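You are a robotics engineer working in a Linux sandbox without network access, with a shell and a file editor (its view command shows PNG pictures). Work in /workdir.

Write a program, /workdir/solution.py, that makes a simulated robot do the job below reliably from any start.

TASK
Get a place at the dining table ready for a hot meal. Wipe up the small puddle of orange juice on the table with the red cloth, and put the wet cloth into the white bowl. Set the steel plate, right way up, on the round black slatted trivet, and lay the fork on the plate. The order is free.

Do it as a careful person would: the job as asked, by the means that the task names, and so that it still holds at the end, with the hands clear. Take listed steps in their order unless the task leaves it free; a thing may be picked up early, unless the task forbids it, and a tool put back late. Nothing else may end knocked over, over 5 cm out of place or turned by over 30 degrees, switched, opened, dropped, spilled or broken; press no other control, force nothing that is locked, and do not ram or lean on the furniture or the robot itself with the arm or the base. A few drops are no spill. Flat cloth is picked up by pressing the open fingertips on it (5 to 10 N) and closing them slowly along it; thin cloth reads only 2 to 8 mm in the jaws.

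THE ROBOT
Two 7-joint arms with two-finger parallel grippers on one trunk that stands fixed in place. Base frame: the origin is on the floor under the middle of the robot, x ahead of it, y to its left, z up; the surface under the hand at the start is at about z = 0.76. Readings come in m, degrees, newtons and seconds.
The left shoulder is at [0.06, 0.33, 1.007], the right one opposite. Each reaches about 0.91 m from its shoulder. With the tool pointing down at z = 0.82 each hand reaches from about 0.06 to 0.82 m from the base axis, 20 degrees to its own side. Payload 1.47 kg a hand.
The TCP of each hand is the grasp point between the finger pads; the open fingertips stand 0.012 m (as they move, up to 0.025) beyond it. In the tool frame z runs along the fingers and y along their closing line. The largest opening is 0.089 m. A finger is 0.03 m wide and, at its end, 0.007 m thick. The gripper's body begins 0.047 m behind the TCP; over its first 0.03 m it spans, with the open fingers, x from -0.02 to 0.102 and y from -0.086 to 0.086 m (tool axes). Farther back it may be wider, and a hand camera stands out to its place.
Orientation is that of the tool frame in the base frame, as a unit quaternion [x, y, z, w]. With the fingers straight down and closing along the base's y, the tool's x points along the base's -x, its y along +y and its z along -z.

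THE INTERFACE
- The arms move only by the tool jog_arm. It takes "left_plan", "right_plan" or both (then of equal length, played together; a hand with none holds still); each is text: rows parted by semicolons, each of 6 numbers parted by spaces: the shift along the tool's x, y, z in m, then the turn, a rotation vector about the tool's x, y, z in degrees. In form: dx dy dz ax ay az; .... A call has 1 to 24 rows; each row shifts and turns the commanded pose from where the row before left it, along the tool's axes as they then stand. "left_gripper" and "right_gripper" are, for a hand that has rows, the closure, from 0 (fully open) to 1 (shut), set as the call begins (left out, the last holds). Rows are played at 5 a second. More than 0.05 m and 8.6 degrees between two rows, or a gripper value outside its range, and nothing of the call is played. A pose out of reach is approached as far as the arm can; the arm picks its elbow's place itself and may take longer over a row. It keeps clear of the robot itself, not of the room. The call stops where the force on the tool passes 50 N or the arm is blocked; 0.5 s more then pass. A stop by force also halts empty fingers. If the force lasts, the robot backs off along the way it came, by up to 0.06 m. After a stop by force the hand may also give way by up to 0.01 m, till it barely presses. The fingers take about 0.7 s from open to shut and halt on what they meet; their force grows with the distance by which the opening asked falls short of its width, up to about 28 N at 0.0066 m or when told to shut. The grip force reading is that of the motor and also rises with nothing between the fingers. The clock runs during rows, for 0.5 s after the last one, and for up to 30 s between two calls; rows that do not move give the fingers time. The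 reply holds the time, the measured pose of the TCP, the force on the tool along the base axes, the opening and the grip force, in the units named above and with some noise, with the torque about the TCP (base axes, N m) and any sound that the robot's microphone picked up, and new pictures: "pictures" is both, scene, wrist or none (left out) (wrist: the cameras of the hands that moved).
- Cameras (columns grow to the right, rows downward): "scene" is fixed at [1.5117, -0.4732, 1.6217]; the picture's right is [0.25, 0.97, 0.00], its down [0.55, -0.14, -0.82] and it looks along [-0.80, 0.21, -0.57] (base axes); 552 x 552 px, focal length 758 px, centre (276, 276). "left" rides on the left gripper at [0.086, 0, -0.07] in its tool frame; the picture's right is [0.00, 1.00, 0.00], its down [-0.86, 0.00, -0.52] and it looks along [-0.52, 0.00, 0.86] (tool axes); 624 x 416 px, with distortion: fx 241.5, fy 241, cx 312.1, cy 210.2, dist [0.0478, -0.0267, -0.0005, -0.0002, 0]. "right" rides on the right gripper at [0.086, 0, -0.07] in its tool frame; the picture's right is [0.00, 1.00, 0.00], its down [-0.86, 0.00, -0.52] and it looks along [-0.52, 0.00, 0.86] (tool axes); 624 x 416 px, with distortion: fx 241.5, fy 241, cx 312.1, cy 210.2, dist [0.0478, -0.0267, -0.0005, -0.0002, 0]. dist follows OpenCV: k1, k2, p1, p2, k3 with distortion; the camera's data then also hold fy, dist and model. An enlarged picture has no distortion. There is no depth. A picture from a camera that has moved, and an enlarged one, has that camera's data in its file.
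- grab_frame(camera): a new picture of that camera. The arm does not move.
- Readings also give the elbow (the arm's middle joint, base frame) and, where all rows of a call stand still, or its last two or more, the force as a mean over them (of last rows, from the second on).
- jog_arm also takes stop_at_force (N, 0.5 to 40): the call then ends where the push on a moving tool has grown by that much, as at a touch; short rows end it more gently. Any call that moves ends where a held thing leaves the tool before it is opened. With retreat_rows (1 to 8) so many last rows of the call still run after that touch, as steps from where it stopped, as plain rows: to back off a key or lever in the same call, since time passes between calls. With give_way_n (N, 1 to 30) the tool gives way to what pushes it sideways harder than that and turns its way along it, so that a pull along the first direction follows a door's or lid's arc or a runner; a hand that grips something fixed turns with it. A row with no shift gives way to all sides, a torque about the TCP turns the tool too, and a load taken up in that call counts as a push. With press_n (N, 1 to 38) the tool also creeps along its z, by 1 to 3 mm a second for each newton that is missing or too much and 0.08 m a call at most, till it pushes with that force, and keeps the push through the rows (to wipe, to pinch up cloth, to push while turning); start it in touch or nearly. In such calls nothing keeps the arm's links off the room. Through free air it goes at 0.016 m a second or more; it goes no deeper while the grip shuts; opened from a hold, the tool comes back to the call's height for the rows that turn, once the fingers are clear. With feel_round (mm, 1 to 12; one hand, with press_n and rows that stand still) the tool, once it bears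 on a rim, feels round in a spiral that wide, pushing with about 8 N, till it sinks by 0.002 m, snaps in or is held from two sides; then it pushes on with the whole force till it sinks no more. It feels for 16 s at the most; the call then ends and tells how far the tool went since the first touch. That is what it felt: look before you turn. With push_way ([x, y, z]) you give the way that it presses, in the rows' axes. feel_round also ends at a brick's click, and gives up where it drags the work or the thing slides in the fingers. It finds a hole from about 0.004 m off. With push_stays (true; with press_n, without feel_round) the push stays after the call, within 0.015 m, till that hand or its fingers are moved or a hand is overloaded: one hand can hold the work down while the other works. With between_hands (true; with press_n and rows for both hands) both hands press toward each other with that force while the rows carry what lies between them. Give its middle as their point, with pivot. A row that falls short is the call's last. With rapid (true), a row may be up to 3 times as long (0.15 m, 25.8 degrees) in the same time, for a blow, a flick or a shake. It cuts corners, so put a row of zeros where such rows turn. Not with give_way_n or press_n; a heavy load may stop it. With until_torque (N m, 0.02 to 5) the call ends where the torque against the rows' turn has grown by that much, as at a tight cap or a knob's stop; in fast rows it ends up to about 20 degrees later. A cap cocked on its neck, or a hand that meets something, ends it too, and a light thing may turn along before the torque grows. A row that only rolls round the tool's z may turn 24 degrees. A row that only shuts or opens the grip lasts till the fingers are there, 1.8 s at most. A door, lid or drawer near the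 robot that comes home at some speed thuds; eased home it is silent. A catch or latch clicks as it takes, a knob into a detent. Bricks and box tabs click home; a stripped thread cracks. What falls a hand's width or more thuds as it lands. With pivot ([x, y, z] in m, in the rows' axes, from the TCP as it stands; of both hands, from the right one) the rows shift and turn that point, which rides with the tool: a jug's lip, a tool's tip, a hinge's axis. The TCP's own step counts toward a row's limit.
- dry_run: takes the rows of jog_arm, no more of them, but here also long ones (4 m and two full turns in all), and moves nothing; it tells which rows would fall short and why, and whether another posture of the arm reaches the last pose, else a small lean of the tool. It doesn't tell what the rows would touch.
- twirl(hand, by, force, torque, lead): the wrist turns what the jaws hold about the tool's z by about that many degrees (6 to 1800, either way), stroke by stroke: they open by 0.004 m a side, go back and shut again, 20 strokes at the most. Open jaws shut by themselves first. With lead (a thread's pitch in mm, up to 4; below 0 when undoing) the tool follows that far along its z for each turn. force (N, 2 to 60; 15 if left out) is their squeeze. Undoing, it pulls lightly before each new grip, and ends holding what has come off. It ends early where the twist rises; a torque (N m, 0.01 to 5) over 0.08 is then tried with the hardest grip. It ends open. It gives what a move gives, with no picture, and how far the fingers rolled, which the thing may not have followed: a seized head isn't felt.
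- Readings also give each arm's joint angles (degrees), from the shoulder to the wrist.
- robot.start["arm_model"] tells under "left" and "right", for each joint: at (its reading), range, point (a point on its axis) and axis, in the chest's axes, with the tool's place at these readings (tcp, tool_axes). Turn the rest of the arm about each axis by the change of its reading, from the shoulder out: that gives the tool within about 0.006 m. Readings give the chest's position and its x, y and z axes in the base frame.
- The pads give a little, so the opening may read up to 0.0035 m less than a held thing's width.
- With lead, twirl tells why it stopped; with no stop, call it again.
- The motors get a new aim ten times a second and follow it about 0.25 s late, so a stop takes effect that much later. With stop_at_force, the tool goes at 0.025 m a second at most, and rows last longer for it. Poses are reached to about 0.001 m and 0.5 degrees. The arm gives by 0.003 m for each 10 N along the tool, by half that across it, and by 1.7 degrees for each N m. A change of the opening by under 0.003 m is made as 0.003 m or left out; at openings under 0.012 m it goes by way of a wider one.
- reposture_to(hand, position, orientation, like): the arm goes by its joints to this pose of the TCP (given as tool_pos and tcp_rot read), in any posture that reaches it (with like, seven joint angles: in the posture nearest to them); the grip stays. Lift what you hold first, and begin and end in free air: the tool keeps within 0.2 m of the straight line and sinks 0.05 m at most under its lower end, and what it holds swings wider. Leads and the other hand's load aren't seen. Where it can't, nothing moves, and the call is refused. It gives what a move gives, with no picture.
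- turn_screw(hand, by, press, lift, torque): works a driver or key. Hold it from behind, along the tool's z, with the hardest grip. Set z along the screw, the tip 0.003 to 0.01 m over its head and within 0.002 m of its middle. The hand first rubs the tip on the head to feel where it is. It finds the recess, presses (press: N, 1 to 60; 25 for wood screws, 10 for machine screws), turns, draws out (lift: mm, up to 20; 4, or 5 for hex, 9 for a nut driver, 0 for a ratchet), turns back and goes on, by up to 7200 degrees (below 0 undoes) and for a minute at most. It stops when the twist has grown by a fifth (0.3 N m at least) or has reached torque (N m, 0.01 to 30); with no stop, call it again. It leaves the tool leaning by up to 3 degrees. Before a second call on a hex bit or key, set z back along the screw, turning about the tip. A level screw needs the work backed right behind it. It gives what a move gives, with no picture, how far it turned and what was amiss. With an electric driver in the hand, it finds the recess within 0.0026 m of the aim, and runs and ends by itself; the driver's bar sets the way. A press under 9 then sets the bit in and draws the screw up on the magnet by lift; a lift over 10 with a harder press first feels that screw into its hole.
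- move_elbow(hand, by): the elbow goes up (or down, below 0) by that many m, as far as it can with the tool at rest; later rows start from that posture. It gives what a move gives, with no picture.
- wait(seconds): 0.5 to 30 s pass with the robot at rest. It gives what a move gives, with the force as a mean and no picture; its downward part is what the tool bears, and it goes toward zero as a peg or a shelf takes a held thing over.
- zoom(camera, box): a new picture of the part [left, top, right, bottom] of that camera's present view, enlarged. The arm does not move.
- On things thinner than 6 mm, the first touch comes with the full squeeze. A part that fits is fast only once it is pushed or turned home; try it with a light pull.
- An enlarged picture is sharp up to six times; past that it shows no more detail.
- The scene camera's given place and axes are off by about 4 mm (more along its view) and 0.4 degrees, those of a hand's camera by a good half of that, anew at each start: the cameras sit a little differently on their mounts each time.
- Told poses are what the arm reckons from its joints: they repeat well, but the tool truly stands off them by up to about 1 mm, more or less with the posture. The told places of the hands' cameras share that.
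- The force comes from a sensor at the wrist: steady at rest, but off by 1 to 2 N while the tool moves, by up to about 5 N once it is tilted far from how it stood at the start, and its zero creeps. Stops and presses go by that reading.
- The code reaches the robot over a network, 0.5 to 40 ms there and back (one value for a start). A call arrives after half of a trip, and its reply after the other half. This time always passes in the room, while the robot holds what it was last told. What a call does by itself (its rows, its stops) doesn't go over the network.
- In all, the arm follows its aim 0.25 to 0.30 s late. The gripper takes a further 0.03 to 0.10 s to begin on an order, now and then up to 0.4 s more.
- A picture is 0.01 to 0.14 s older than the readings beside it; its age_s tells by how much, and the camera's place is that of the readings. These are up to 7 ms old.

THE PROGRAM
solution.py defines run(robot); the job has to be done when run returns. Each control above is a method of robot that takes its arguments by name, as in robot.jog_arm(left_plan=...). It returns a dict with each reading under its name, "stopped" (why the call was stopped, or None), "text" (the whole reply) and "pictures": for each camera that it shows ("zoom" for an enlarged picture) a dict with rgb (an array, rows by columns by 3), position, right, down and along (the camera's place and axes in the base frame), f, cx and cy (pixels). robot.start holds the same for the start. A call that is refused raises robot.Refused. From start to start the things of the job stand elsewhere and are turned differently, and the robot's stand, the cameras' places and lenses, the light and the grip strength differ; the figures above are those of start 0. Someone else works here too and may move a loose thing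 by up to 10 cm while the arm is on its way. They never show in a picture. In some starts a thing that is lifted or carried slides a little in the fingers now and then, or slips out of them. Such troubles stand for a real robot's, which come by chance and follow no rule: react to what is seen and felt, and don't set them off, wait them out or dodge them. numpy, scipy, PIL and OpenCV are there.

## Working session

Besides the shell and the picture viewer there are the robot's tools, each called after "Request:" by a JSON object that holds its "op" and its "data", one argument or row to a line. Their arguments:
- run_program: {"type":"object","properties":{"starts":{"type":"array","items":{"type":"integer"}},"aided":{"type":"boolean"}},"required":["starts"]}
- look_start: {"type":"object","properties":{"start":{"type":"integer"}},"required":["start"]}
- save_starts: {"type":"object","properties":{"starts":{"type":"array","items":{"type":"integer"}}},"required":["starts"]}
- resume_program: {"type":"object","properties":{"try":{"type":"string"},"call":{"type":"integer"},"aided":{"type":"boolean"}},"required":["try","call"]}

Start 0 reads:
time: 0.0
left_tool_pos: [0.4628, -0.0165, 1.0963]
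left_tcp_rot: [-0.002, 1.0, 0.0, 0.0]
left_ft_force: [0.0, 0.0, 0.0]
left_ft_torque: [0.0, 0.0, 0.0]
left_gripper_width: 0.0887
left_finger_force: 0.1
left_joint angles: [32.3, 11.5, 9.8, 81.6, -1.9, 87.0, -137.8]
left_elbow: [0.148, 0.264, 1.284]
right_tool_pos: [0.446, -0.4423, 1.1473]
right_tcp_rot: [0.0, 1.0, 0.0, 0.0]
right_ft_force: [0.0, 0.0, 0.0]
right_ft_torque: [0.0, 0.0, 0.0]
right_gripper_width: 0.0887
right_finger_force: 0.0
right_joint angles: [-79.0, -22.1, 48.3, 100.2, 16.4, 94.7, 148.5]
right_elbow: [0.0842, -0.246, 1.292]
chest position: [-0.0001, -0.0001, 1.007]
chest axes: [[1.0, 0.0002, 0.0], [-0.0002, 1.0, 0.0], [0.0, 0.0, 1.0]]
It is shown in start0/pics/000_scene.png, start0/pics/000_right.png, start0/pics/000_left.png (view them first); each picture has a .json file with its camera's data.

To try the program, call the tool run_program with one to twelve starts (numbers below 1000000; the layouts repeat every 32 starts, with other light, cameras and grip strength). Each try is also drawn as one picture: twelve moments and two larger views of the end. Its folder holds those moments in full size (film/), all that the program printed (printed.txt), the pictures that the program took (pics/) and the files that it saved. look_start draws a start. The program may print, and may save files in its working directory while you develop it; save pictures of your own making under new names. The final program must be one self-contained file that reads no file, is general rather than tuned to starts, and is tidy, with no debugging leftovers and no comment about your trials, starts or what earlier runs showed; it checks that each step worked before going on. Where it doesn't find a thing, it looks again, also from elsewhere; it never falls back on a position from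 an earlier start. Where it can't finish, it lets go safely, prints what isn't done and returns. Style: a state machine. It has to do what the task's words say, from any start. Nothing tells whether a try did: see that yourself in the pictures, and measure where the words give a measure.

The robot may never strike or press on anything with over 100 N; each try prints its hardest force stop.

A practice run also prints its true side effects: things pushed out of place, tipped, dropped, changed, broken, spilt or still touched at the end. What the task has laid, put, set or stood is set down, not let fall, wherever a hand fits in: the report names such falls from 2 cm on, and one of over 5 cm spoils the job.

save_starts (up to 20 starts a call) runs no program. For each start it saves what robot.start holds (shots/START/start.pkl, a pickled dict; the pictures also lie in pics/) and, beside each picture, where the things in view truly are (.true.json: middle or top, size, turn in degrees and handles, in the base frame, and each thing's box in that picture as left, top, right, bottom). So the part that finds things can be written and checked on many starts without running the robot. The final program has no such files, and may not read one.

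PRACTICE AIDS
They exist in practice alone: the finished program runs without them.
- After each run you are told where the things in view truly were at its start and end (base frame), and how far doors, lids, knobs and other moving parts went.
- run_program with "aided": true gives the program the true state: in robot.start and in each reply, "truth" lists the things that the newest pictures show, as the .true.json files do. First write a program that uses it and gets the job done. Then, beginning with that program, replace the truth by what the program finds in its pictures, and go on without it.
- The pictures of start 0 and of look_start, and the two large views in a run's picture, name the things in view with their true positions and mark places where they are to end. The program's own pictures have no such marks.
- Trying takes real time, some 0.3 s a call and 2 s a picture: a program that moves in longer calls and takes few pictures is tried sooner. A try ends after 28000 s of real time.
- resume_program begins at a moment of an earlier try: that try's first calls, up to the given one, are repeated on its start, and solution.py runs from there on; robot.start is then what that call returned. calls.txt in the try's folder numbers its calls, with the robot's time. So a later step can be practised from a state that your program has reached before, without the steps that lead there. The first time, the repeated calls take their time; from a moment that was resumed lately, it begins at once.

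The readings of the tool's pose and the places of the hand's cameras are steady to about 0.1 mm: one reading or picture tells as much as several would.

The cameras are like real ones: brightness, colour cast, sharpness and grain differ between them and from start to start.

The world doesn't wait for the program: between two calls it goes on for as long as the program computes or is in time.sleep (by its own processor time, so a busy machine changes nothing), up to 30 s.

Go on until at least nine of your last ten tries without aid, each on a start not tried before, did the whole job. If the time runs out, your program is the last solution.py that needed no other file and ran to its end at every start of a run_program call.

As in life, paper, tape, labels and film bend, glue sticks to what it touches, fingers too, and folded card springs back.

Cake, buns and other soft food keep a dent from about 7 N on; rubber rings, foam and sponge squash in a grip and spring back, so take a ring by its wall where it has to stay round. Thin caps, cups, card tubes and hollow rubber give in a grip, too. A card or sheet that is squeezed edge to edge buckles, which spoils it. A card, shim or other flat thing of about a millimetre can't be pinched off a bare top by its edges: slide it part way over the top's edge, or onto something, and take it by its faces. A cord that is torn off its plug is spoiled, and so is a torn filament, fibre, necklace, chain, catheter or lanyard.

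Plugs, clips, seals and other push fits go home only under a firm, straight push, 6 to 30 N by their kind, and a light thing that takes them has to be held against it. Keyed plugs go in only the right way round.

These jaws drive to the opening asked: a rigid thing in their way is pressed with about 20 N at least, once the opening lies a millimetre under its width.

```bash
cd /workdir; ls -laR . | head -50; cat start0/pics/*.json; python3 -c "import numpy, scipy, cv2, PIL; print(numpy.__version__, scipy.__version__, cv2.__version__, PIL.__version__)"; nproc; free -g
```

```text
.:
total 16
drwxr-xr-x  4 agent agent 4096 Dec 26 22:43 .
drwxr-xr-x 22 root  root  4096 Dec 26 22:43 ..
drwxr-xr-x  2 agent agent 4096 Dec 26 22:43 pics
drwxr-xr-x  3 agent agent 4096 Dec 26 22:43 start0

./pics:
total 8
drwxr-xr-x 2 agent agent 4096 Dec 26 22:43 .
drwxr-xr-x 4 agent agent 4096 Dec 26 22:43 ..

./start0:
total 12
drwxr-xr-x 3 agent agent 4096 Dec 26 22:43 .
drwxr-xr-x 4 agent agent 4096 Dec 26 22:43 ..
drwxr-xr-x 2 agent agent 4096 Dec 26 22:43 pics

./start0/pics:
total 1124
drwxr-xr-x 2 agent agent   4096 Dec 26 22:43 .
drwxr-xr-x 3 agent agent   4096 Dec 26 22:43 ..
-rw-r--r-- 1 agent agent    276 Jan  1  1970 000_left.json
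-rw-r--r-- 1 agent agent 326336 Jan  1  1970 000_left.png
-rw-r--r-- 1 agent agent    274 Jan  1  1970 000_right.json
-rw-r--r-- 1 agent agent 335085 Jan  1  1970 000_right.png
-rw-r--r-- 1 agent agent    197 Jan  1  1970 000_scene.json
-rw-r--r-- 1 agent agent 466750 Jan  1  1970 000_scene.png
{"position": [0.3775, -0.0176, 1.1679], "right": [-0.0028, 1.0, -0.001], "down": [0.8558, 0.0029, 0.5174], "along": [0.5174, 0.0005, -0.8558], "f": 241.5, "cx": 312.1, "cy": 210.2, "fy": 241.0, "dist": [0.0478, -0.0267, -0.0005, -0.0002, 0], "model": "radial", "age_s": 0.024}{"position": [0.3592, -0.4432, 1.2175], "right": [0.0001, 1.0, -0.0011], "down": [0.8554, 0.0004, 0.518], "along": [0.518, -0.001, -0.8554], "f": 241.5, "cx": 312.1, "cy": 210.2, "fy": 241.0, "dist": [0.0478, -0.0267, -0.0005, -0.0002, 0], "model": "radial", "age_s": 0.034}{"position": [1.5117, -0.4732, 1.6217], "right": [0.2509, 0.968, 0.0], "down": [0.5492, -0.1423, -0.8235], "along": [-0.7972, 0.2066, -0.5673], "f": 758.3, "cx": 276.0, "cy": 276.0, "age_s": 0.042}2.3.5 1.16.1 4.12.0 12.3.0
2
               total        used        free      shared  buff/cache   available
Mem:               3           0           3           0           0           3
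Swap:              0           0           0
```

View /workdir/start0/pics/000_scene.png

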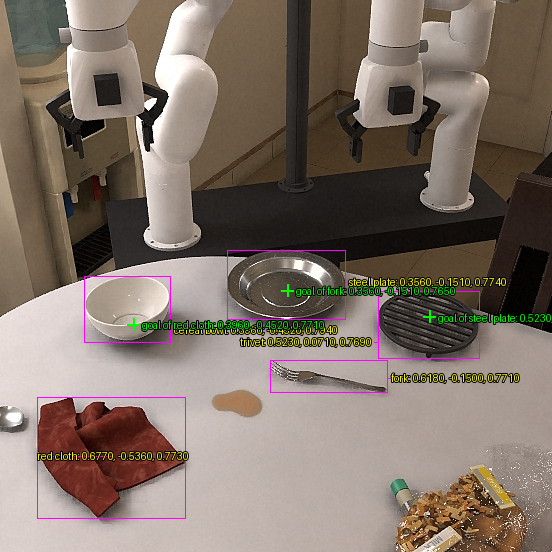

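View /workdir/start0/pics/000_left.png

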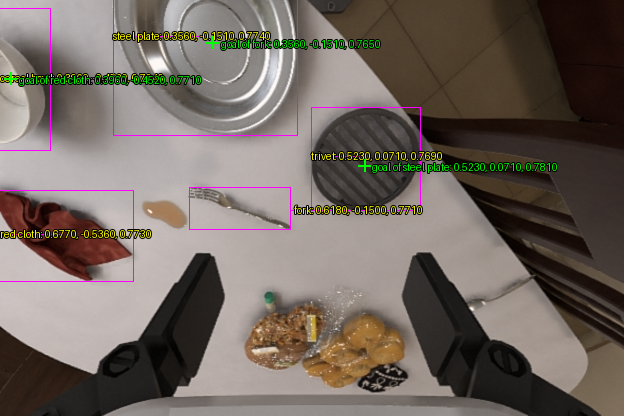

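View /workdir/start0/pics/000_right.png

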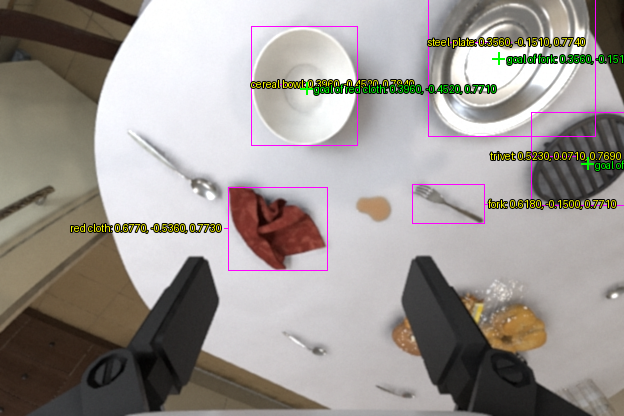

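Request:
{"op": "save_starts", "data": {
  "starts": [0,1,2,3,4,5,6,7,8,9,10,11,12,13,14,15,16,17,18,19]
}}

```text
shots/0: start.pkl, pics/000_scene.true.json, pics/000_right.true.json, pics/000_left.true.json
shots/1: start.pkl, pics/000_scene.true.json, pics/000_right.true.json, pics/000_left.true.json
shots/2: start.pkl, pics/000_scene.true.json, pics/000_right.true.json, pics/000_left.true.json
shots/3: start.pkl, pics/000_scene.true.json, pics/000_right.true.json, pics/000_left.true.json
shots/4: start.pkl, pics/000_scene.true.json, pics/000_right.true.json, pics/000_left.true.json
shots/5: start.pkl, pics/000_scene.true.json, pics/000_right.true.json, pics/000_left.true.json
shots/6: start.pkl, pics/000_scene.true.json, pics/000_right.true.json, pics/000_left.true.json
shots/7: start.pkl, pics/000_scene.true.json, pics/000_right.true.json, pics/000_left.true.json
shots/8: start.pkl, pics/000_scene.true.json, pics/000_right.true.json, pics/000_left.true.json
shots/9: start.pkl, pics/000_scene.true.json, pics/000_right.true.json, pics/000_left.true.json
shots/10: start.pkl, pics/000_scene.true.json, pics/000_right.true.json, pics/000_left.true.json
shots/11: start.pkl, pics/000_scene.true.json, pics/000_right.true.json, pics/000_left.true.json
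shots/12: start.pkl, pics/000_scene.true.json, pics/000_right.true.json, pics/000_left.true.json
shots/13: start.pkl, pics/000_scene.true.json, pics/000_right.true.json, pics/000_left.true.json
shots/14: start.pkl, pics/000_scene.true.json, pics/000_right.true.json, pics/000_left.true.json
shots/15: start.pkl, pics/000_scene.true.json, pics/000_right.true.json, pics/000_left.true.json
shots/16: start.pkl, pics/000_scene.true.json, pics/000_right.true.json, pics/000_left.true.json
shots/17: start.pkl, pics/000_scene.true.json, pics/000_right.true.json, pics/000_left.true.json
shots/18: start.pkl, pics/000_scene.true.json, pics/000_right.true.json, pics/000_left.true.json
shots/19: start.pkl, pics/000_scene.true.json, pics/000_right.true.json, pics/000_left.true.json
```

```bash
cd /workdir; ls -R shots/0; cat shots/0/pics/000_scene.true.json; echo; cat shots/0/pics/000_right.true.json; echo; python3 -c "
import pickle
d=pickle.load(open('shots/0/start.pkl','rb'))
for k,v in d.items():
    if k=='pictures':
        for c,p in v.items():
            print(c,{a:(b if a!='rgb' else b.shape) for a,b in p.items()})
    else: print(k,repr(v))
"
```

```text
shots/0:
pics
start.pkl

shots/0/pics:
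000_left.json
000_left.png
000_left.true.json
000_right.json
000_right.png
000_right.true.json
000_scene.json
000_scene.png
000_scene.true.json
{"time_s": 0.0, "things": [{"name": "red cloth", "centre": [0.677, -0.536, 0.773], "corners": [[0.802, -0.537, 0.765], [0.733, -0.408, 0.763], [0.572, -0.561, 0.783], [0.574, -0.609, 0.772]], "top_z": 0.802, "own_corners": [[0.733, -0.408, 0.763], [0.609, -0.495, 0.766], [0.572, -0.561, 0.783], [0.79, -0.505, 0.781]], "lies_open": 0.51, "box": [37, 397, 185, 518]}, {"name": "cereal bowl", "centre": [0.396, -0.452, 0.794], "size": [0.15, 0.148, 0.068], "yaw": -135.0, "tilt": 0, "foot_top_z": [0.76, 0.828], "box": [84, 276, 170, 342]}, {"name": "steel plate", "centre": [0.356, -0.151, 0.774], "size": [0.23, 0.23, 0.027], "yaw": -43.0, "tilt": 0, "foot_top_z": [0.76, 0.787], "box": [227, 250, 345, 319]}, {"name": "trivet", "centre": [0.523, 0.071, 0.769], "size": [0.18, 0.18, 0.018], "yaw": -135.0, "tilt": 0, "foot_top_z": [0.76, 0.778], "box": [378, 291, 479, 358]}, {"name": "fork", "centre": [0.618, -0.15, 0.771], "size": [0.195, 0.025, 0.022], "yaw": -118.0, "tilt": 0, "foot_top_z": [0.76, 0.782], "handles": [[0.631, -0.126, 0.767]], "box": [270, 360, 387, 392]}]}
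{"time_s": 0.0, "things": [{"name": "red cloth", "centre": [0.677, -0.536, 0.773], "corners": [[0.802, -0.537, 0.765], [0.733, -0.408, 0.763], [0.572, -0.561, 0.783], [0.574, -0.609, 0.772]], "top_z": 0.802, "own_corners": [[0.733, -0.408, 0.763], [0.609, -0.495, 0.766], [0.572, -0.561, 0.783], [0.79, -0.505, 0.781]], "lies_open": 0.51, "box": [228, 187, 327, 270]}, {"name": "cereal bowl", "centre": [0.396, -0.452, 0.794], "size": [0.15, 0.148, 0.068], "yaw": -135.0, "tilt": 0, "foot_top_z": [0.76, 0.828], "box": [251, 26, 357, 145]}, {"name": "steel plate", "centre": [0.356, -0.151, 0.774], "size": [0.23, 0.23, 0.027], "yaw": -43.0, "tilt": 0, "foot_top_z": [0.76, 0.787], "box": [428, -47, 595, 136]}, {"name": "trivet", "centre": [0.523, 0.071, 0.769], "size": [0.18, 0.18, 0.018], "yaw": -135.0, "tilt": 0, "foot_top_z": [0.76, 0.778], "box": [531, 112, 638, 205]}, {"name": "fork", "centre": [0.618, -0.15, 0.771], "size": [0.195, 0.025, 0.022], "yaw": -118.0, "tilt": 0, "foot_top_z": [0.76, 0.782], "handles": [[0.631, -0.126, 0.767]], "box": [412, 184, 484, 223]}]}
stopped None
text 'time: 0.0\nleft_tool_pos: [0.4628, -0.0165, 1.0963]\nleft_tcp_rot: [-0.002, 1.0, 0.0, 0.0]\nleft_ft_force: [0.0, 0.0, 0.0]\nleft_ft_torque: [0.0, 0.0, 0.0]\nleft_gripper_width: 0.0887\nleft_finger_force: 0.1\nleft_joint angles: [32.3, 11.5, 9.8, 81.6, -1.9, 87.0, -137.8]\nleft_elbow: [0.148, 0.264, 1.284]\nright_tool_pos: [0.446, -0.4423, 1.1473]\nright_tcp_rot: [0.0, 1.0, 0.0, 0.0]\nright_ft_force: [0.0, 0.0, 0.0]\nright_ft_torque: [0.0, 0.0, 0.0]\nright_gripper_width: 0.0887\nright_finger_force: 0.0\nright_joint angles: [-79.0, -22.1, 48.3, 100.2, 16.4, 94.7, 148.5]\nright_elbow: [0.0842, -0.246, 1.292]\nchest position: [-0.0001, -0.0001, 1.007]\nchest axes: [[1.0, 0.0002, 0.0], [-0.0002,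 1.0, 0.0], [0.0, 0.0, 1.0]]'
time 0.0
left_tool_pos [0.4628, -0.0165, 1.0963]
left_tcp_rot [-0.002, 1.0, 0.0, 0.0]
left_ft_force [0.0, 0.0, 0.0]
left_ft_torque [0.0, 0.0, 0.0]
left_gripper_width 0.0887
left_finger_force 0.1
left_joint angles [32.3, 11.5, 9.8, 81.6, -1.9, 87.0, -137.8]
left_elbow [0.148, 0.264, 1.284]
right_tool_pos [0.446, -0.4423, 1.1473]
right_tcp_rot [0.0, 1.0, 0.0, 0.0]
right_ft_force [0.0, 0.0, 0.0]
right_ft_torque [0.0, 0.0, 0.0]
right_gripper_width 0.0887
right_finger_force 0.0
right_joint angles [-79.0, -22.1, 48.3, 100.2, 16.4, 94.7, 148.5]
right_elbow [0.0842, -0.246, 1.292]
chest position [-0.0001, -0.0001, 1.007]
chest axes [[1.0, 0.0002, 0.0], [-0.0002, 1.0, 0.0], [0.0, 0.0, 1.0]]
scene {'position': array([ 1.5117, -0.4732,  1.6217]), 'right': array([0.2509, 0.968 , 0.    ]), 'down': array([ 0.5492, -0.1423, -0.8235]), 'along': array([-0.7972,  0.2066, -0.5673]), 'f': 758.3, 'cx': 276.0, 'cy': 276.0, 'age_s': 0.042, 'rgb': (552, 552, 3)}
right {'position': array([ 0.3592, -0.4432,  1.2175]), 'right': array([ 1.0e-04,  1.0e+00, -1.1e-03]), 'down': array([8.554e-01, 4.000e-04, 5.180e-01]), 'along': array([ 0.518 , -0.001 , -0.8554]), 'f': 241.5, 'cx': 312.1, 'cy': 210.2, 'fy': 241.0, 'dist': array([ 0.0478, -0.0267, -0.0005, -0.0002,  0.    ]), 'model': 'radial', 'age_s': 0.034, 'rgb': (416, 624, 3)}
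left {'position': array([ 0.3775, -0.0176,  1.1679]), 'right': array([-0.0028,  1.    , -0.001 ]), 'down': array([0.8558, 0.0029, 0.5174]), 'along': array([ 5.174e-01,  5.000e-04, -8.558e-01]), 'f': 241.5, 'cx': 312.1, 'cy': 210.2, 'fy': 241.0, 'dist': array([ 0.0478, -0.0267, -0.0005, -0.0002,  0.    ]), 'model': 'radial', 'age_s': 0.024, 'rgb': (416, 624, 3)}
arm_model {'left': {'at': [32.33, 11.54, 9.79, 81.63, -1.93, 86.99, -137.78], 'range': [[-175.0, 175.0], [-116.0, 118.0], [-175.0, 175.0], [-3.0, 181.0], [-175.0, 175.0], [-95.0, 178.0], [-175.0, 175.0]], 'point': [[0.06, 0.33, 0.0], [0.06, 0.33, 0.0], [0.1095, 0.2986, 0.2871], [0.1476, 0.264, 0.2767], [0.4065, 0.0342, 0.3361], [0.4065, 0.0342, 0.3361], [0.4629, -0.0167, 0.2391]], 'axis': [[0.0, 0.0, -1.0], [0.5348, 0.845, 0.0], [-0.1691, 0.107, -0.9798], [0.6678, 0.7436, -0.034], [-0.7418, 0.6686, 0.0525], [0.6695, 0.7428, -0.0005], [0.0003, 0.0003, 1.0]], 'slides': [False, False, False, False, False, False, False], 'tcp': [0.4628, -0.0167, 0.0893], 'tool_axes': [[-1.0, -0.0033, 0.0003], [-0.0033, 1.0, -0.0003], [-0.0003, -0.0003, -1.0]]}, 'right': {'at': [-78.97, -22.07, 48.28, 100.17, 16.35, 94.7, 148.49], 'range': [[-175.0, 175.0], [-116.0, 118.0], [-175.0, 175.0], [-3.0, 181.0], [-175.0, 175.0], [-95.0, 178.0], [-175.0, 175.0]], 'point': [[0.06, -0.33, 0.0], [0.06, -0.33, 0.0], [0.0389, -0.222, 0.2715], [0.0836, -0.2462, 0.2847], [0.3809, -0.4027, 0.387], [0.3809, -0.4027, 0.387], [0.4457, -0.4424, 0.29]], 'axis': [[0.0, 0.0, 1.0], [0.9815, 0.1913, 0.0], [-0.0719, 0.3687, 0.9268], [0.5208, 0.8063, -0.2804], [0.8499, -0.5204, 0.0824], [0.5222, 0.8529, 0.0001], [0.0004, -0.0001, -1.0]], 'slides': [False, False, False, False, False, False, False], 'tcp': [0.4458, -0.4424, 0.1402], 'tool_axes': [[-1.0, -0.0006, -0.0004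], [-0.0006, 1.0, -0.0001], [0.0004, -0.0001, -1.0]]}}
```

Request:
{"op": "save_starts", "data": {
  "starts": [20,21,22,23,24,25,26,27,28,29,30,31]
}}

```text
shots/20: start.pkl, pics/000_scene.true.json, pics/000_right.true.json, pics/000_left.true.json
shots/21: start.pkl, pics/000_scene.true.json, pics/000_right.true.json, pics/000_left.true.json
shots/22: start.pkl, pics/000_scene.true.json, pics/000_right.true.json, pics/000_left.true.json
shots/23: start.pkl, pics/000_scene.true.json, pics/000_right.true.json, pics/000_left.true.json
shots/24: start.pkl, pics/000_scene.true.json, pics/000_right.true.json, pics/000_left.true.json
shots/25: start.pkl, pics/000_scene.true.json, pics/000_right.true.json, pics/000_left.true.json
shots/26: start.pkl, pics/000_scene.true.json, pics/000_right.true.json, pics/000_left.true.json
shots/27: start.pkl, pics/000_scene.true.json, pics/000_right.true.json, pics/000_left.true.json
shots/28: start.pkl, pics/000_scene.true.json, pics/000_right.true.json, pics/000_left.true.json
shots/29: start.pkl, pics/000_scene.true.json, pics/000_right.true.json, pics/000_left.true.json
shots/30: start.pkl, pics/000_scene.true.json, pics/000_right.true.json, pics/000_left.true.json
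shots/31: start.pkl, pics/000_scene.true.json, pics/000_right.true.json, pics/000_left.true.json
```

```bash
cd /workdir; mkdir -p dev; cat > dev/sheet.py <<'E'
import pickle, numpy as np, cv2, sys
from PIL import Image
def load(s): return pickle.load(open(f'shots/{s}/start.pkl','rb'))
for k in range(0,20,6):
    ims=[load(s)['pictures']['scene']['rgb'] for s in range(k,min(k+6,20))]
    while len(ims)<6: ims.append(np.zeros_like(ims[0]))
    Image.fromarray(np.vstack([np.hstack(ims[:3]),np.hstack(ims[3:])])).save(f'dev/sheet_{k}.png')
E
python3 dev/sheet.py
```

```text
(no output)
```

View /workdir/dev/sheet_0.png

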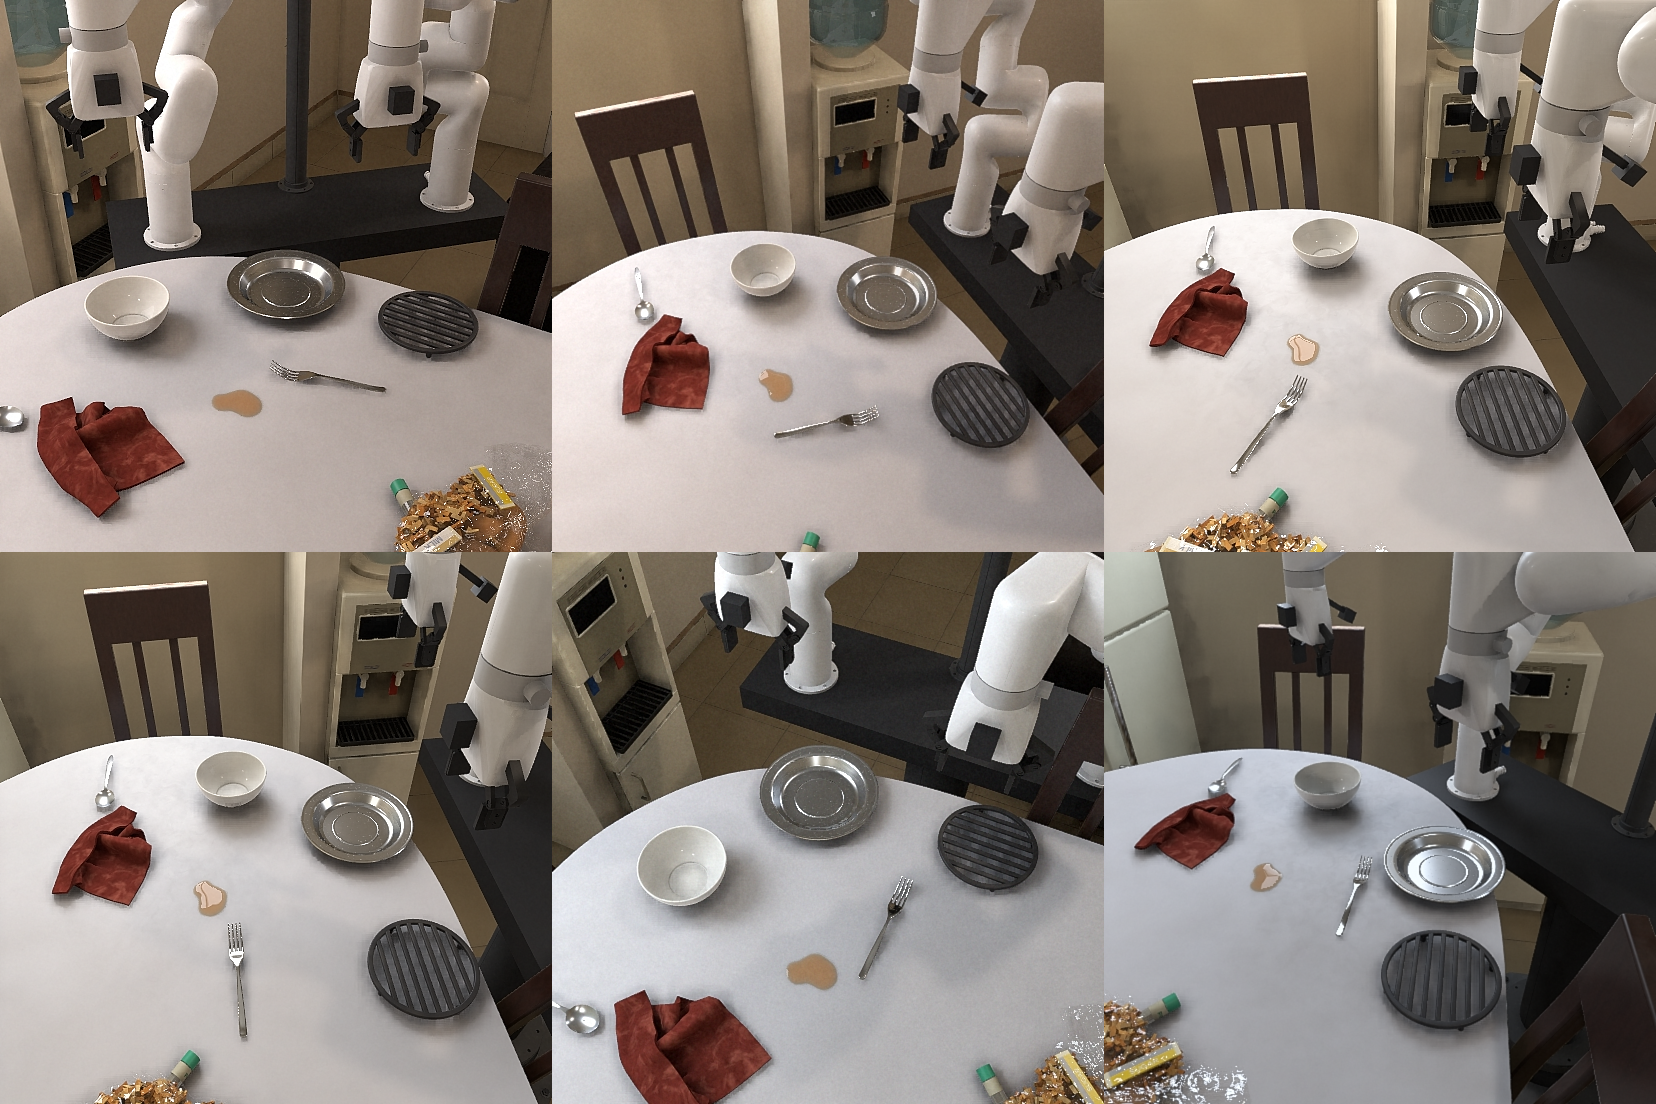

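View /workdir/dev/sheet_6.png

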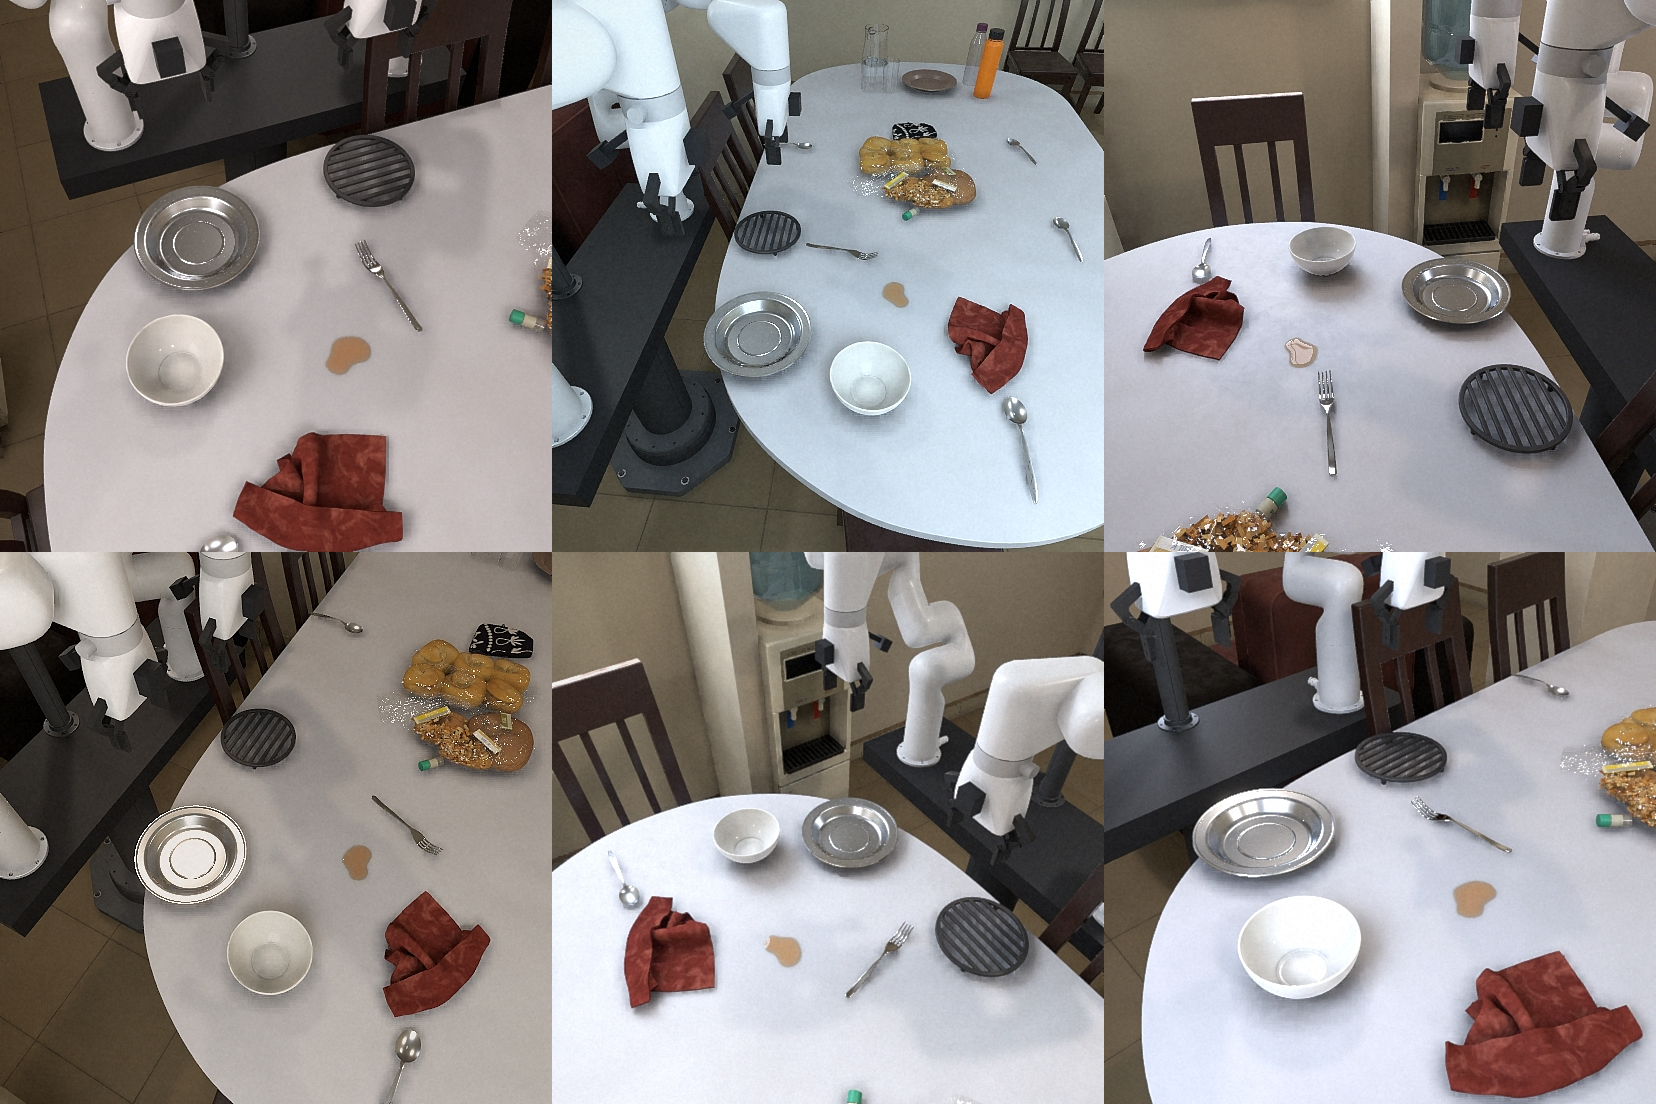

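```bash
cd /workdir; cat > dev/tab.py <<'E'
import pickle, json, numpy as np
def load(s): return pickle.load(open(f'shots/{s}/start.pkl','rb'))
def truth(s):
    T={}
    for c in ('scene','left','right'):
        for t in json.load(open(f'shots/{s}/pics/000_{c}.true.json'))['things']: T.setdefault(t['name'],t)
    return T
if __name__=='__main__':
  for s in range(32):
    T=truth(s); d=load(s)
    o=f'{s:2d} '
    for n in ('red cloth','cereal bowl','steel plate','trivet','fork'):
        t=T.get(n)
        if t is None: o+=f'{n}:none '; continue
        o+=f"{n[:2]}{np.round(t['centre'][:2],2).tolist()}"
        if n=='red cloth': o+=f" top{t['top_z']:.3f} op{t['lies_open']} "
        elif n=='fork': o+=f" y{t['yaw']:.0f} t{t['tilt']} {t['size']} {t['foot_top_z']}"
        else: o+=f" {t['size'][0]},{t['size'][2]} t{t['tilt']} "
    print(o, set(T)-{'red cloth','cereal bowl','steel plate','trivet','fork'})
  for s in range(32):
    d=load(s); print(s,d['left_tool_pos'],d['right_tool_pos'],d['left_tcp_rot'],np.round(d['pictures']['scene']['position'],2),d['pictures']['scene']['f'],d['chest position'])
E
python3 dev/tab.py
```

```text
 0 re[0.68, -0.54] top0.802 op0.51 ce[0.4, -0.45] 0.15,0.068 t0 st[0.36, -0.15] 0.23,0.027 t0 tr[0.52, 0.07] 0.18,0.018 t0 fo[0.62, -0.15] y-118 t0 [0.195, 0.025, 0.022] [0.76, 0.782] set()
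 1 re[0.91, -0.15] top0.802 op0.51 ce[0.65, -0.29] 0.15,0.068 t0 st[0.4, -0.15] 0.23,0.027 t0 tr[0.37, 0.17] 0.18,0.018 t0 fo[0.65, 0.1] y170 t0 [0.195, 0.025, 0.022] [0.76, 0.782] set()
 2 re[0.91, -0.15] top0.802 op0.51 ce[0.65, -0.29] 0.15,0.068 t0 st[0.43, -0.07] 0.23,0.027 t0 tr[0.37, 0.17] 0.18,0.018 t0 fo[0.77, 0.14] y-125 t0 [0.195, 0.025, 0.022] [0.76, 0.782] set()
 3 re[0.91, -0.15] top0.802 op0.51 ce[0.65, -0.29] 0.15,0.068 t0 st[0.4, -0.16] 0.23,0.027 t0 tr[0.37, 0.17] 0.18,0.018 t0 fo[0.67, 0.15] y-90 t0 [0.195, 0.025, 0.022] [0.76, 0.782] set()
 4 re[0.91, -0.15] top0.802 op0.51 ce[0.65, -0.29] 0.15,0.068 t0 st[0.39, -0.16] 0.23,0.027 t0 tr[0.37, 0.17] 0.18,0.018 t0 fo[0.59, 0.06] y178 t0 [0.195, 0.025, 0.022] [0.76, 0.782] {'lid'}
 5 re[0.68, -0.54] top0.802 op0.51 ce[0.4, -0.45] 0.15,0.068 t0 st[0.35, -0.12] 0.23,0.027 t0 tr[0.52, 0.07] 0.18,0.018 t0 fo[0.53, -0.16] y-139 t0 [0.195, 0.025, 0.022] [0.76, 0.782] {'spoon'}
 6 re[0.91, -0.2] top0.802 op0.51 ce[0.65, -0.34] 0.15,0.068 t0 st[0.41, -0.24] 0.23,0.027 t0 tr[0.37, 0.12] 0.18,0.018 t0 fo[0.62, 0.05] y-171 t0 [0.195, 0.025, 0.022] [0.76, 0.782] set()
 7 re[0.91, -0.1] top0.802 op0.51 ce[0.65, -0.24] 0.15,0.068 t0 st[0.41, -0.13] 0.23,0.027 t0 tr[0.37, 0.22] 0.18,0.018 t0 fo[0.57, 0.17] y-13 t0 [0.195, 0.025, 0.022] [0.76, 0.782] {'lid'}
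 8 re[0.91, -0.15] top0.802 op0.51 ce[0.65, -0.29] 0.15,0.068 t0 st[0.38, -0.14] 0.23,0.027 t0 tr[0.37, 0.17] 0.18,0.018 t0 fo[0.67, 0.15] y-90 t0 [0.195, 0.025, 0.022] [0.76, 0.782] set()
 9 re[0.91, -0.15] top0.802 op0.51 ce[0.65, -0.29] 0.15,0.068 t0 st[0.4, -0.17] 0.23,0.027 t0 tr[0.37, 0.17] 0.18,0.018 t0 fo[0.76, 0.11] y-24 t0 [0.195, 0.025, 0.022] [0.76, 0.782] set()
10 re[0.91, -0.1] top0.802 op0.51 ce[0.65, -0.24] 0.15,0.068 t0 st[0.43, -0.15] 0.23,0.027 t0 tr[0.37, 0.22] 0.18,0.018 t0 fo[0.57, 0.15] y-165 t0 [0.195, 0.025, 0.022] [0.76, 0.782] set()
11 re[0.91, -0.1] top0.802 op0.51 ce[0.65, -0.24] 0.15,0.068 t0 st[0.39, -0.12] 0.23,0.027 t0 tr[0.37, 0.22] 0.18,0.018 t0 fo[0.59, 0.14] y-172 t0 [0.195, 0.025, 0.022] [0.76, 0.782] {'lid'}
12 re[0.91, -0.15] top0.802 op0.51 ce[0.65, -0.29] 0.15,0.068 t0 st[0.4, -0.17] 0.23,0.027 t0 tr[0.37, 0.17] 0.18,0.018 t0 fo[0.73, 0.06] y4 t0 [0.195, 0.025, 0.022] [0.76, 0.782] {'lid'}
13 re[0.91, -0.15] top0.802 op0.51 ce[0.65, -0.29] 0.15,0.068 t0 st[0.42, -0.15] 0.23,0.027 t0 tr[0.37, 0.17] 0.18,0.018 t0 fo[0.58, 0.1] y-164 t0 [0.195, 0.025, 0.022] [0.76, 0.782] {'lid'}
14 re[0.91, -0.15] top0.802 op0.51 ce[0.65, -0.29] 0.15,0.068 t0 st[0.4, -0.12] 0.23,0.027 t0 tr[0.37, 0.17] 0.18,0.018 t0 fo[0.74, 0.1] y160 t0 [0.195, 0.025, 0.022] [0.76, 0.782] set()
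15 re[0.91, -0.15] top0.802 op0.51 ce[0.65, -0.29] 0.15,0.068 t0 st[0.42, -0.2] 0.23,0.027 t0 tr[0.37, 0.17] 0.18,0.018 t0 fo[0.6, -0.04] y-89 t0 [0.195, 0.025, 0.022] [0.76, 0.782] set()
16 re[0.68, -0.54] top0.802 op0.51 ce[0.4, -0.45] 0.15,0.068 t0 st[0.34, -0.18] 0.23,0.027 t0 tr[0.52, 0.07] 0.18,0.018 t0 fo[0.66, -0.16] y140 t0 [0.195, 0.025, 0.022] [0.76, 0.782] set()
17 re[0.91, -0.1] top0.802 op0.51 ce[0.65, -0.24] 0.15,0.068 t0 st[0.4, -0.08] 0.23,0.027 t0 tr[0.37, 0.22] 0.18,0.018 t0 fo[0.81, 0.17] y144 t0 [0.195, 0.025, 0.022] [0.76, 0.782] set()
18 re[0.68, -0.54] top0.802 op0.51 ce[0.4, -0.45] 0.15,0.068 t0 st[0.33, -0.16] 0.23,0.027 t0 tr[0.52, 0.07] 0.18,0.018 t0 fo[0.57, -0.17] y76 t0 [0.195, 0.025, 0.022] [0.76, 0.782] {'spoon'}
19 re[0.91, -0.15] top0.802 op0.51 ce[0.65, -0.29] 0.15,0.068 t0 st[0.4, -0.14] 0.23,0.027 t0 tr[0.37, 0.17] 0.18,0.018 t0 fo[0.71, 0.09] y176 t0 [0.195, 0.025, 0.022] [0.76, 0.782] set()
20 re[0.91, -0.15] top0.802 op0.51 ce[0.65, -0.29] 0.15,0.068 t0 st[0.39, -0.13] 0.23,0.027 t0 tr[0.37, 0.17] 0.18,0.018 t0 fo[0.62, 0.02] y86 t0 [0.195, 0.025, 0.022] [0.76, 0.782] set()
21 re[0.68, -0.54] top0.802 op0.51 ce[0.4, -0.45] 0.15,0.068 t0 st[0.31, -0.2] 0.23,0.027 t0 tr[0.52, 0.07] 0.18,0.018 t0 fo[0.61, -0.21] y48 t0 [0.195, 0.025, 0.022] [0.76, 0.782] {'spoon'}
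22 re[0.91, -0.15] top0.802 op0.51 ce[0.65, -0.29] 0.15,0.068 t0 st[0.39, -0.14] 0.23,0.027 t0 tr[0.37, 0.17] 0.18,0.018 t0 fo[0.73, 0.12] y-22 t0 [0.195, 0.025, 0.022] [0.76, 0.782] set()
23 re[0.91, -0.2] top0.802 op0.51 ce[0.65, -0.34] 0.15,0.068 t0 st[0.4, -0.21] 0.23,0.027 t0 tr[0.37, 0.12] 0.18,0.018 t0 fo[0.6, -0.0] y-111 t0 [0.195, 0.025, 0.022] [0.76, 0.782] {'lid', 'toothpick tube'}
24 re[0.91, -0.15] top0.802 op0.51 ce[0.65, -0.29] 0.15,0.068 t0 st[0.39, -0.06] 0.23,0.027 t0 tr[0.37, 0.17] 0.18,0.018 t0 fo[0.58, 0.09] y109 t0 [0.195, 0.025, 0.022] [0.76, 0.782] set()
25 re[0.91, -0.15] top0.802 op0.51 ce[0.65, -0.29] 0.15,0.068 t0 st[0.4, -0.12] 0.23,0.027 t0 tr[0.37, 0.17] 0.18,0.018 t0 fo[0.62, 0.14] y3 t0 [0.195, 0.025, 0.022] [0.76, 0.782] set()
26 re[0.91, -0.15] top0.802 op0.51 ce[0.65, -0.29] 0.15,0.068 t0 st[0.4, -0.11] 0.23,0.027 t0 tr[0.37, 0.17] 0.18,0.018 t0 fo[0.63, -0.06] y92 t0 [0.195, 0.025, 0.022] [0.76, 0.782] set()
27 re[0.91, -0.2] top0.802 op0.51 ce[0.65, -0.34] 0.15,0.068 t0 st[0.42, -0.2] 0.23,0.027 t0 tr[0.37, 0.12] 0.18,0.018 t0 fo[0.71, 0.1] y10 t0 [0.195, 0.025, 0.022] [0.76, 0.782] set()
28 re[0.68, -0.54] top0.802 op0.51 ce[0.4, -0.45] 0.15,0.068 t0 st[0.3, -0.22] 0.23,0.027 t0 tr[0.52, 0.07] 0.18,0.018 t0 fo[0.74, -0.28] y126 t0 [0.195, 0.025, 0.022] [0.76, 0.782] {'spoon'}
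29 re[0.91, -0.15] top0.802 op0.51 ce[0.65, -0.29] 0.15,0.068 t0 st[0.39, -0.11] 0.23,0.027 t0 tr[0.37, 0.17] 0.18,0.018 t0 fo[0.72, 0.14] y-96 t0 [0.195, 0.025, 0.022] [0.76, 0.782] {'lid'}
30 re[0.68, -0.54] top0.802 op0.51 ce[0.4, -0.45] 0.15,0.068 t0 st[0.31, -0.2] 0.23,0.027 t0 tr[0.52, 0.07] 0.18,0.018 t0 fo[0.54, -0.23] y34 t0 [0.195, 0.025, 0.022] [0.76, 0.782] {'spoon'}
31 re[0.91, -0.2] top0.802 op0.51 ce[0.65, -0.34] 0.15,0.068 t0 st[0.41, -0.25] 0.23,0.027 t0 tr[0.37, 0.12] 0.18,0.018 t0 fo[0.78, 0.06] y-150 t0 [0.195, 0.025, 0.022] [0.76, 0.782] set()
0 [0.4628, -0.0165, 1.0963] [0.446, -0.4423, 1.1473] [-0.002, 1.0, 0.0, 0.0] [ 1.51 -0.47  1.62] 758.3 [-0.0001, -0.0001, 1.007]
1 [0.3633, 0.1446, 1.0805] [0.3604, -0.1532, 1.134] [0.001, 1.0, 0.002, -0.001] [0.82 0.52 1.59] 492.0 [0.0001, 0.0, 1.0071]
2 [0.3662, 0.1369, 1.1063] [0.3545, -0.1681, 1.1012] [0.0, 1.0, -0.001, 0.0] [0.65 0.67 1.49] 520.4 [-0.0001, 0.0, 1.007]
3 [0.3668, 0.1364, 1.1252] [0.339, -0.1948, 1.1447] [0.001, 1.0, 0.001, -0.001] [0.66 0.59 1.57] 541.2 [-0.0001, 0.0001, 1.007]
4 [0.4488, 0.1139, 1.0482] [0.3836, -0.2582, 1.0801] [0.0, 1.0, 0.0, 0.0] [1.01 0.14 1.68] 590.2 [0.0001, -0.0001, 1.0069]
5 [0.3866, -0.0557, 1.0558] [0.3798, -0.5163, 1.0614] [0.0, 1.0, 0.0, -0.001] [0.9  0.44 1.41] 529.1 [-0.0001, 0.0001, 1.0069]
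6 [0.3837, 0.0788, 1.0719] [0.3976, -0.2368, 1.0961] [0.0, 1.0, 0.0, 0.0] [ 1.03 -0.32  1.68] 589.1 [0.0001, -0.0001, 1.007]
7 [0.4241, 0.1852, 1.0426] [0.3496, -0.1767, 1.1391] [0.001, 1.0, 0.0, 0.0] [ 0.61 -0.69  1.53] 439.4 [-0.0, 0.0, 1.0071]
8 [0.3682, 0.1317, 1.133] [0.3612, -0.1517, 1.1479] [0.0, 1.0, 0.0, 0.0] [0.67 0.7  1.42] 513.8 [0.0002, 0.0, 1.007]
9 [0.3831, 0.0793, 1.1033] [0.3606, -0.153, 1.1267] [0.0, 1.0, 0.0, 0.0] [ 0.79 -0.52  1.68] 502.4 [0.0001, 0.0001, 1.0069]
10 [0.4257, 0.1813, 1.0541] [0.4012, -0.2309, 1.0956] [0.0, 1.0, 0.0, 0.0] [0.91 0.5  1.61] 491.1 [-0.0001, 0.0, 1.0071]
11 [0.4265, 0.1787, 1.0438] [0.3543, -0.1668, 1.093] [0.0, 1.0, 0.001, 0.0] [ 1.09 -0.53  1.4 ] 620.6 [-0.0, 0.0002, 1.0069]
12 [0.4508, 0.1031, 1.0413] [0.357, -0.1607, 1.1188] [0.0, 1.0, 0.0, 0.001] [ 1.15 -0.34  1.52] 576.4 [0.0001, -0.0, 1.0071]
13 [0.4513, 0.104, 1.0486] [0.4341, -0.2474, 1.0928] [0.0, 1.0, 0.0, 0.0] [ 0.93 -0.57  1.59] 638.8 [-0.0001, 0.0001, 1.0068]
14 [0.375, 0.1136, 1.1072] [0.4149, -0.2059, 1.0403] [0.0, 1.0, 0.0, 0.0] [1.12 0.44 1.41] 485.4 [-0.0001, -0.0002, 1.007]
15 [0.3817, 0.0868, 1.0783] [0.392, -0.2458, 1.0486] [0.001, 1.0, 0.0, 0.0] [0.49 0.62 1.55] 538.3 [0.0, 0.0001, 1.007]
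16 [0.4625, -0.0133, 1.0858] [0.3979, -0.3754, 1.1218] [0.0, 1.0, 0.0, 0.0] [ 0.94 -0.82  1.45] 624.8 [-0.0001, -0.0, 1.007]
17 [0.3721, 0.1218, 1.0871] [0.3579, -0.1587, 1.1046] [0.002, 1.0, 0.001, 0.0] [0.81 0.53 1.62] 494.3 [-0.0001, 0.0001, 1.0069]
18 [0.3902, -0.0327, 1.0734] [0.4112, -0.5046, 1.1366] [0.0, 1.0, 0.0, 0.0] [0.96 0.12 1.64] 559.0 [0.0, 0.0002, 1.007]
19 [0.3822, 0.0831, 1.128] [0.4164, -0.2016, 1.0484] [0.001, 1.0, -0.001, 0.0] [0.83 0.41 1.66] 491.9 [0.0, -0.0002, 1.007]
20 [0.3663, 0.1391, 1.1346] [0.4455, -0.2543, 1.1038] [0.0, 1.0, -0.001, 0.0] [0.79 0.46 1.64] 494.9 [0.0001, -0.0002, 1.0069]
21 [0.3912, -0.0047, 1.1487] [0.4163, -0.49, 1.0636] [0.0, 1.0, 0.0, 0.0] [1.01 0.55 1.81] 758.3 [0.0001, 0.0001, 1.007]
22 [0.365, 0.142, 1.1326] [0.3535, -0.1683, 1.1444] [0.0, 1.0, 0.0, 0.0] [0.97 0.32 1.64] 499.0 [-0.0001, -0.0, 1.007]
23 [0.4723, 0.133, 1.055] [0.4483, -0.3262, 1.057] [0.001, 1.0, 0.0, 0.0] [0.93 0.32 1.64] 490.3 [-0.0, 0.0, 1.0069]
24 [0.3735, 0.1179, 1.0667] [0.3455, -0.1843, 1.1097] [0.0, 1.0, 0.0, 0.0] [ 0.77 -0.79  1.4 ] 481.6 [0.0, -0.0, 1.007]
25 [0.3776, 0.1042, 1.0757] [0.3602, -0.1537, 1.0914] [0.0, 1.0, 0.001, 0.0] [0.99 0.4  1.58] 488.6 [0.0, -0.0001, 1.0069]
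26 [0.3691, 0.1303, 1.0785] [0.414, -0.2931, 1.1491] [0.001, 1.0, 0.0, 0.001] [1.21 0.3  1.42] 534.9 [0.0001, 0.0, 1.0069]
27 [0.3854, 0.07, 1.1139] [0.3671, -0.2819, 1.1037] [0.0, 1.0, 0.0, 0.0] [0.95 0.55 1.43] 479.4 [-0.0001, -0.0001, 1.0071]
28 [0.4627, 0.0078, 1.0398] [0.459, -0.4721, 1.0807] [-0.001, 1.0, 0.0, 0.0] [ 1.1  -0.13  1.62] 493.2 [0.0, 0.0, 1.007]
29 [0.4479, 0.1158, 1.0473] [0.3637, -0.145, 1.0888] [0.0, 1.0, 0.0, 0.001] [ 1.14 -0.21  1.58] 595.3 [-0.0001, 0.0001, 1.0068]
30 [0.39, -0.0381, 1.0881] [0.3544, -0.5068, 1.0599] [0.0, 1.0, 0.0, 0.0] [ 0.81 -0.65  1.67] 543.3 [0.0, 0.0002, 1.0071]
31 [0.3757, 0.1126, 1.0963] [0.3895, -0.2498, 1.0564] [0.0, 1.0, 0.0, 0.001] [0.83 0.53 1.53] 492.6 [0.0001, 0.0001, 1.0069]
```

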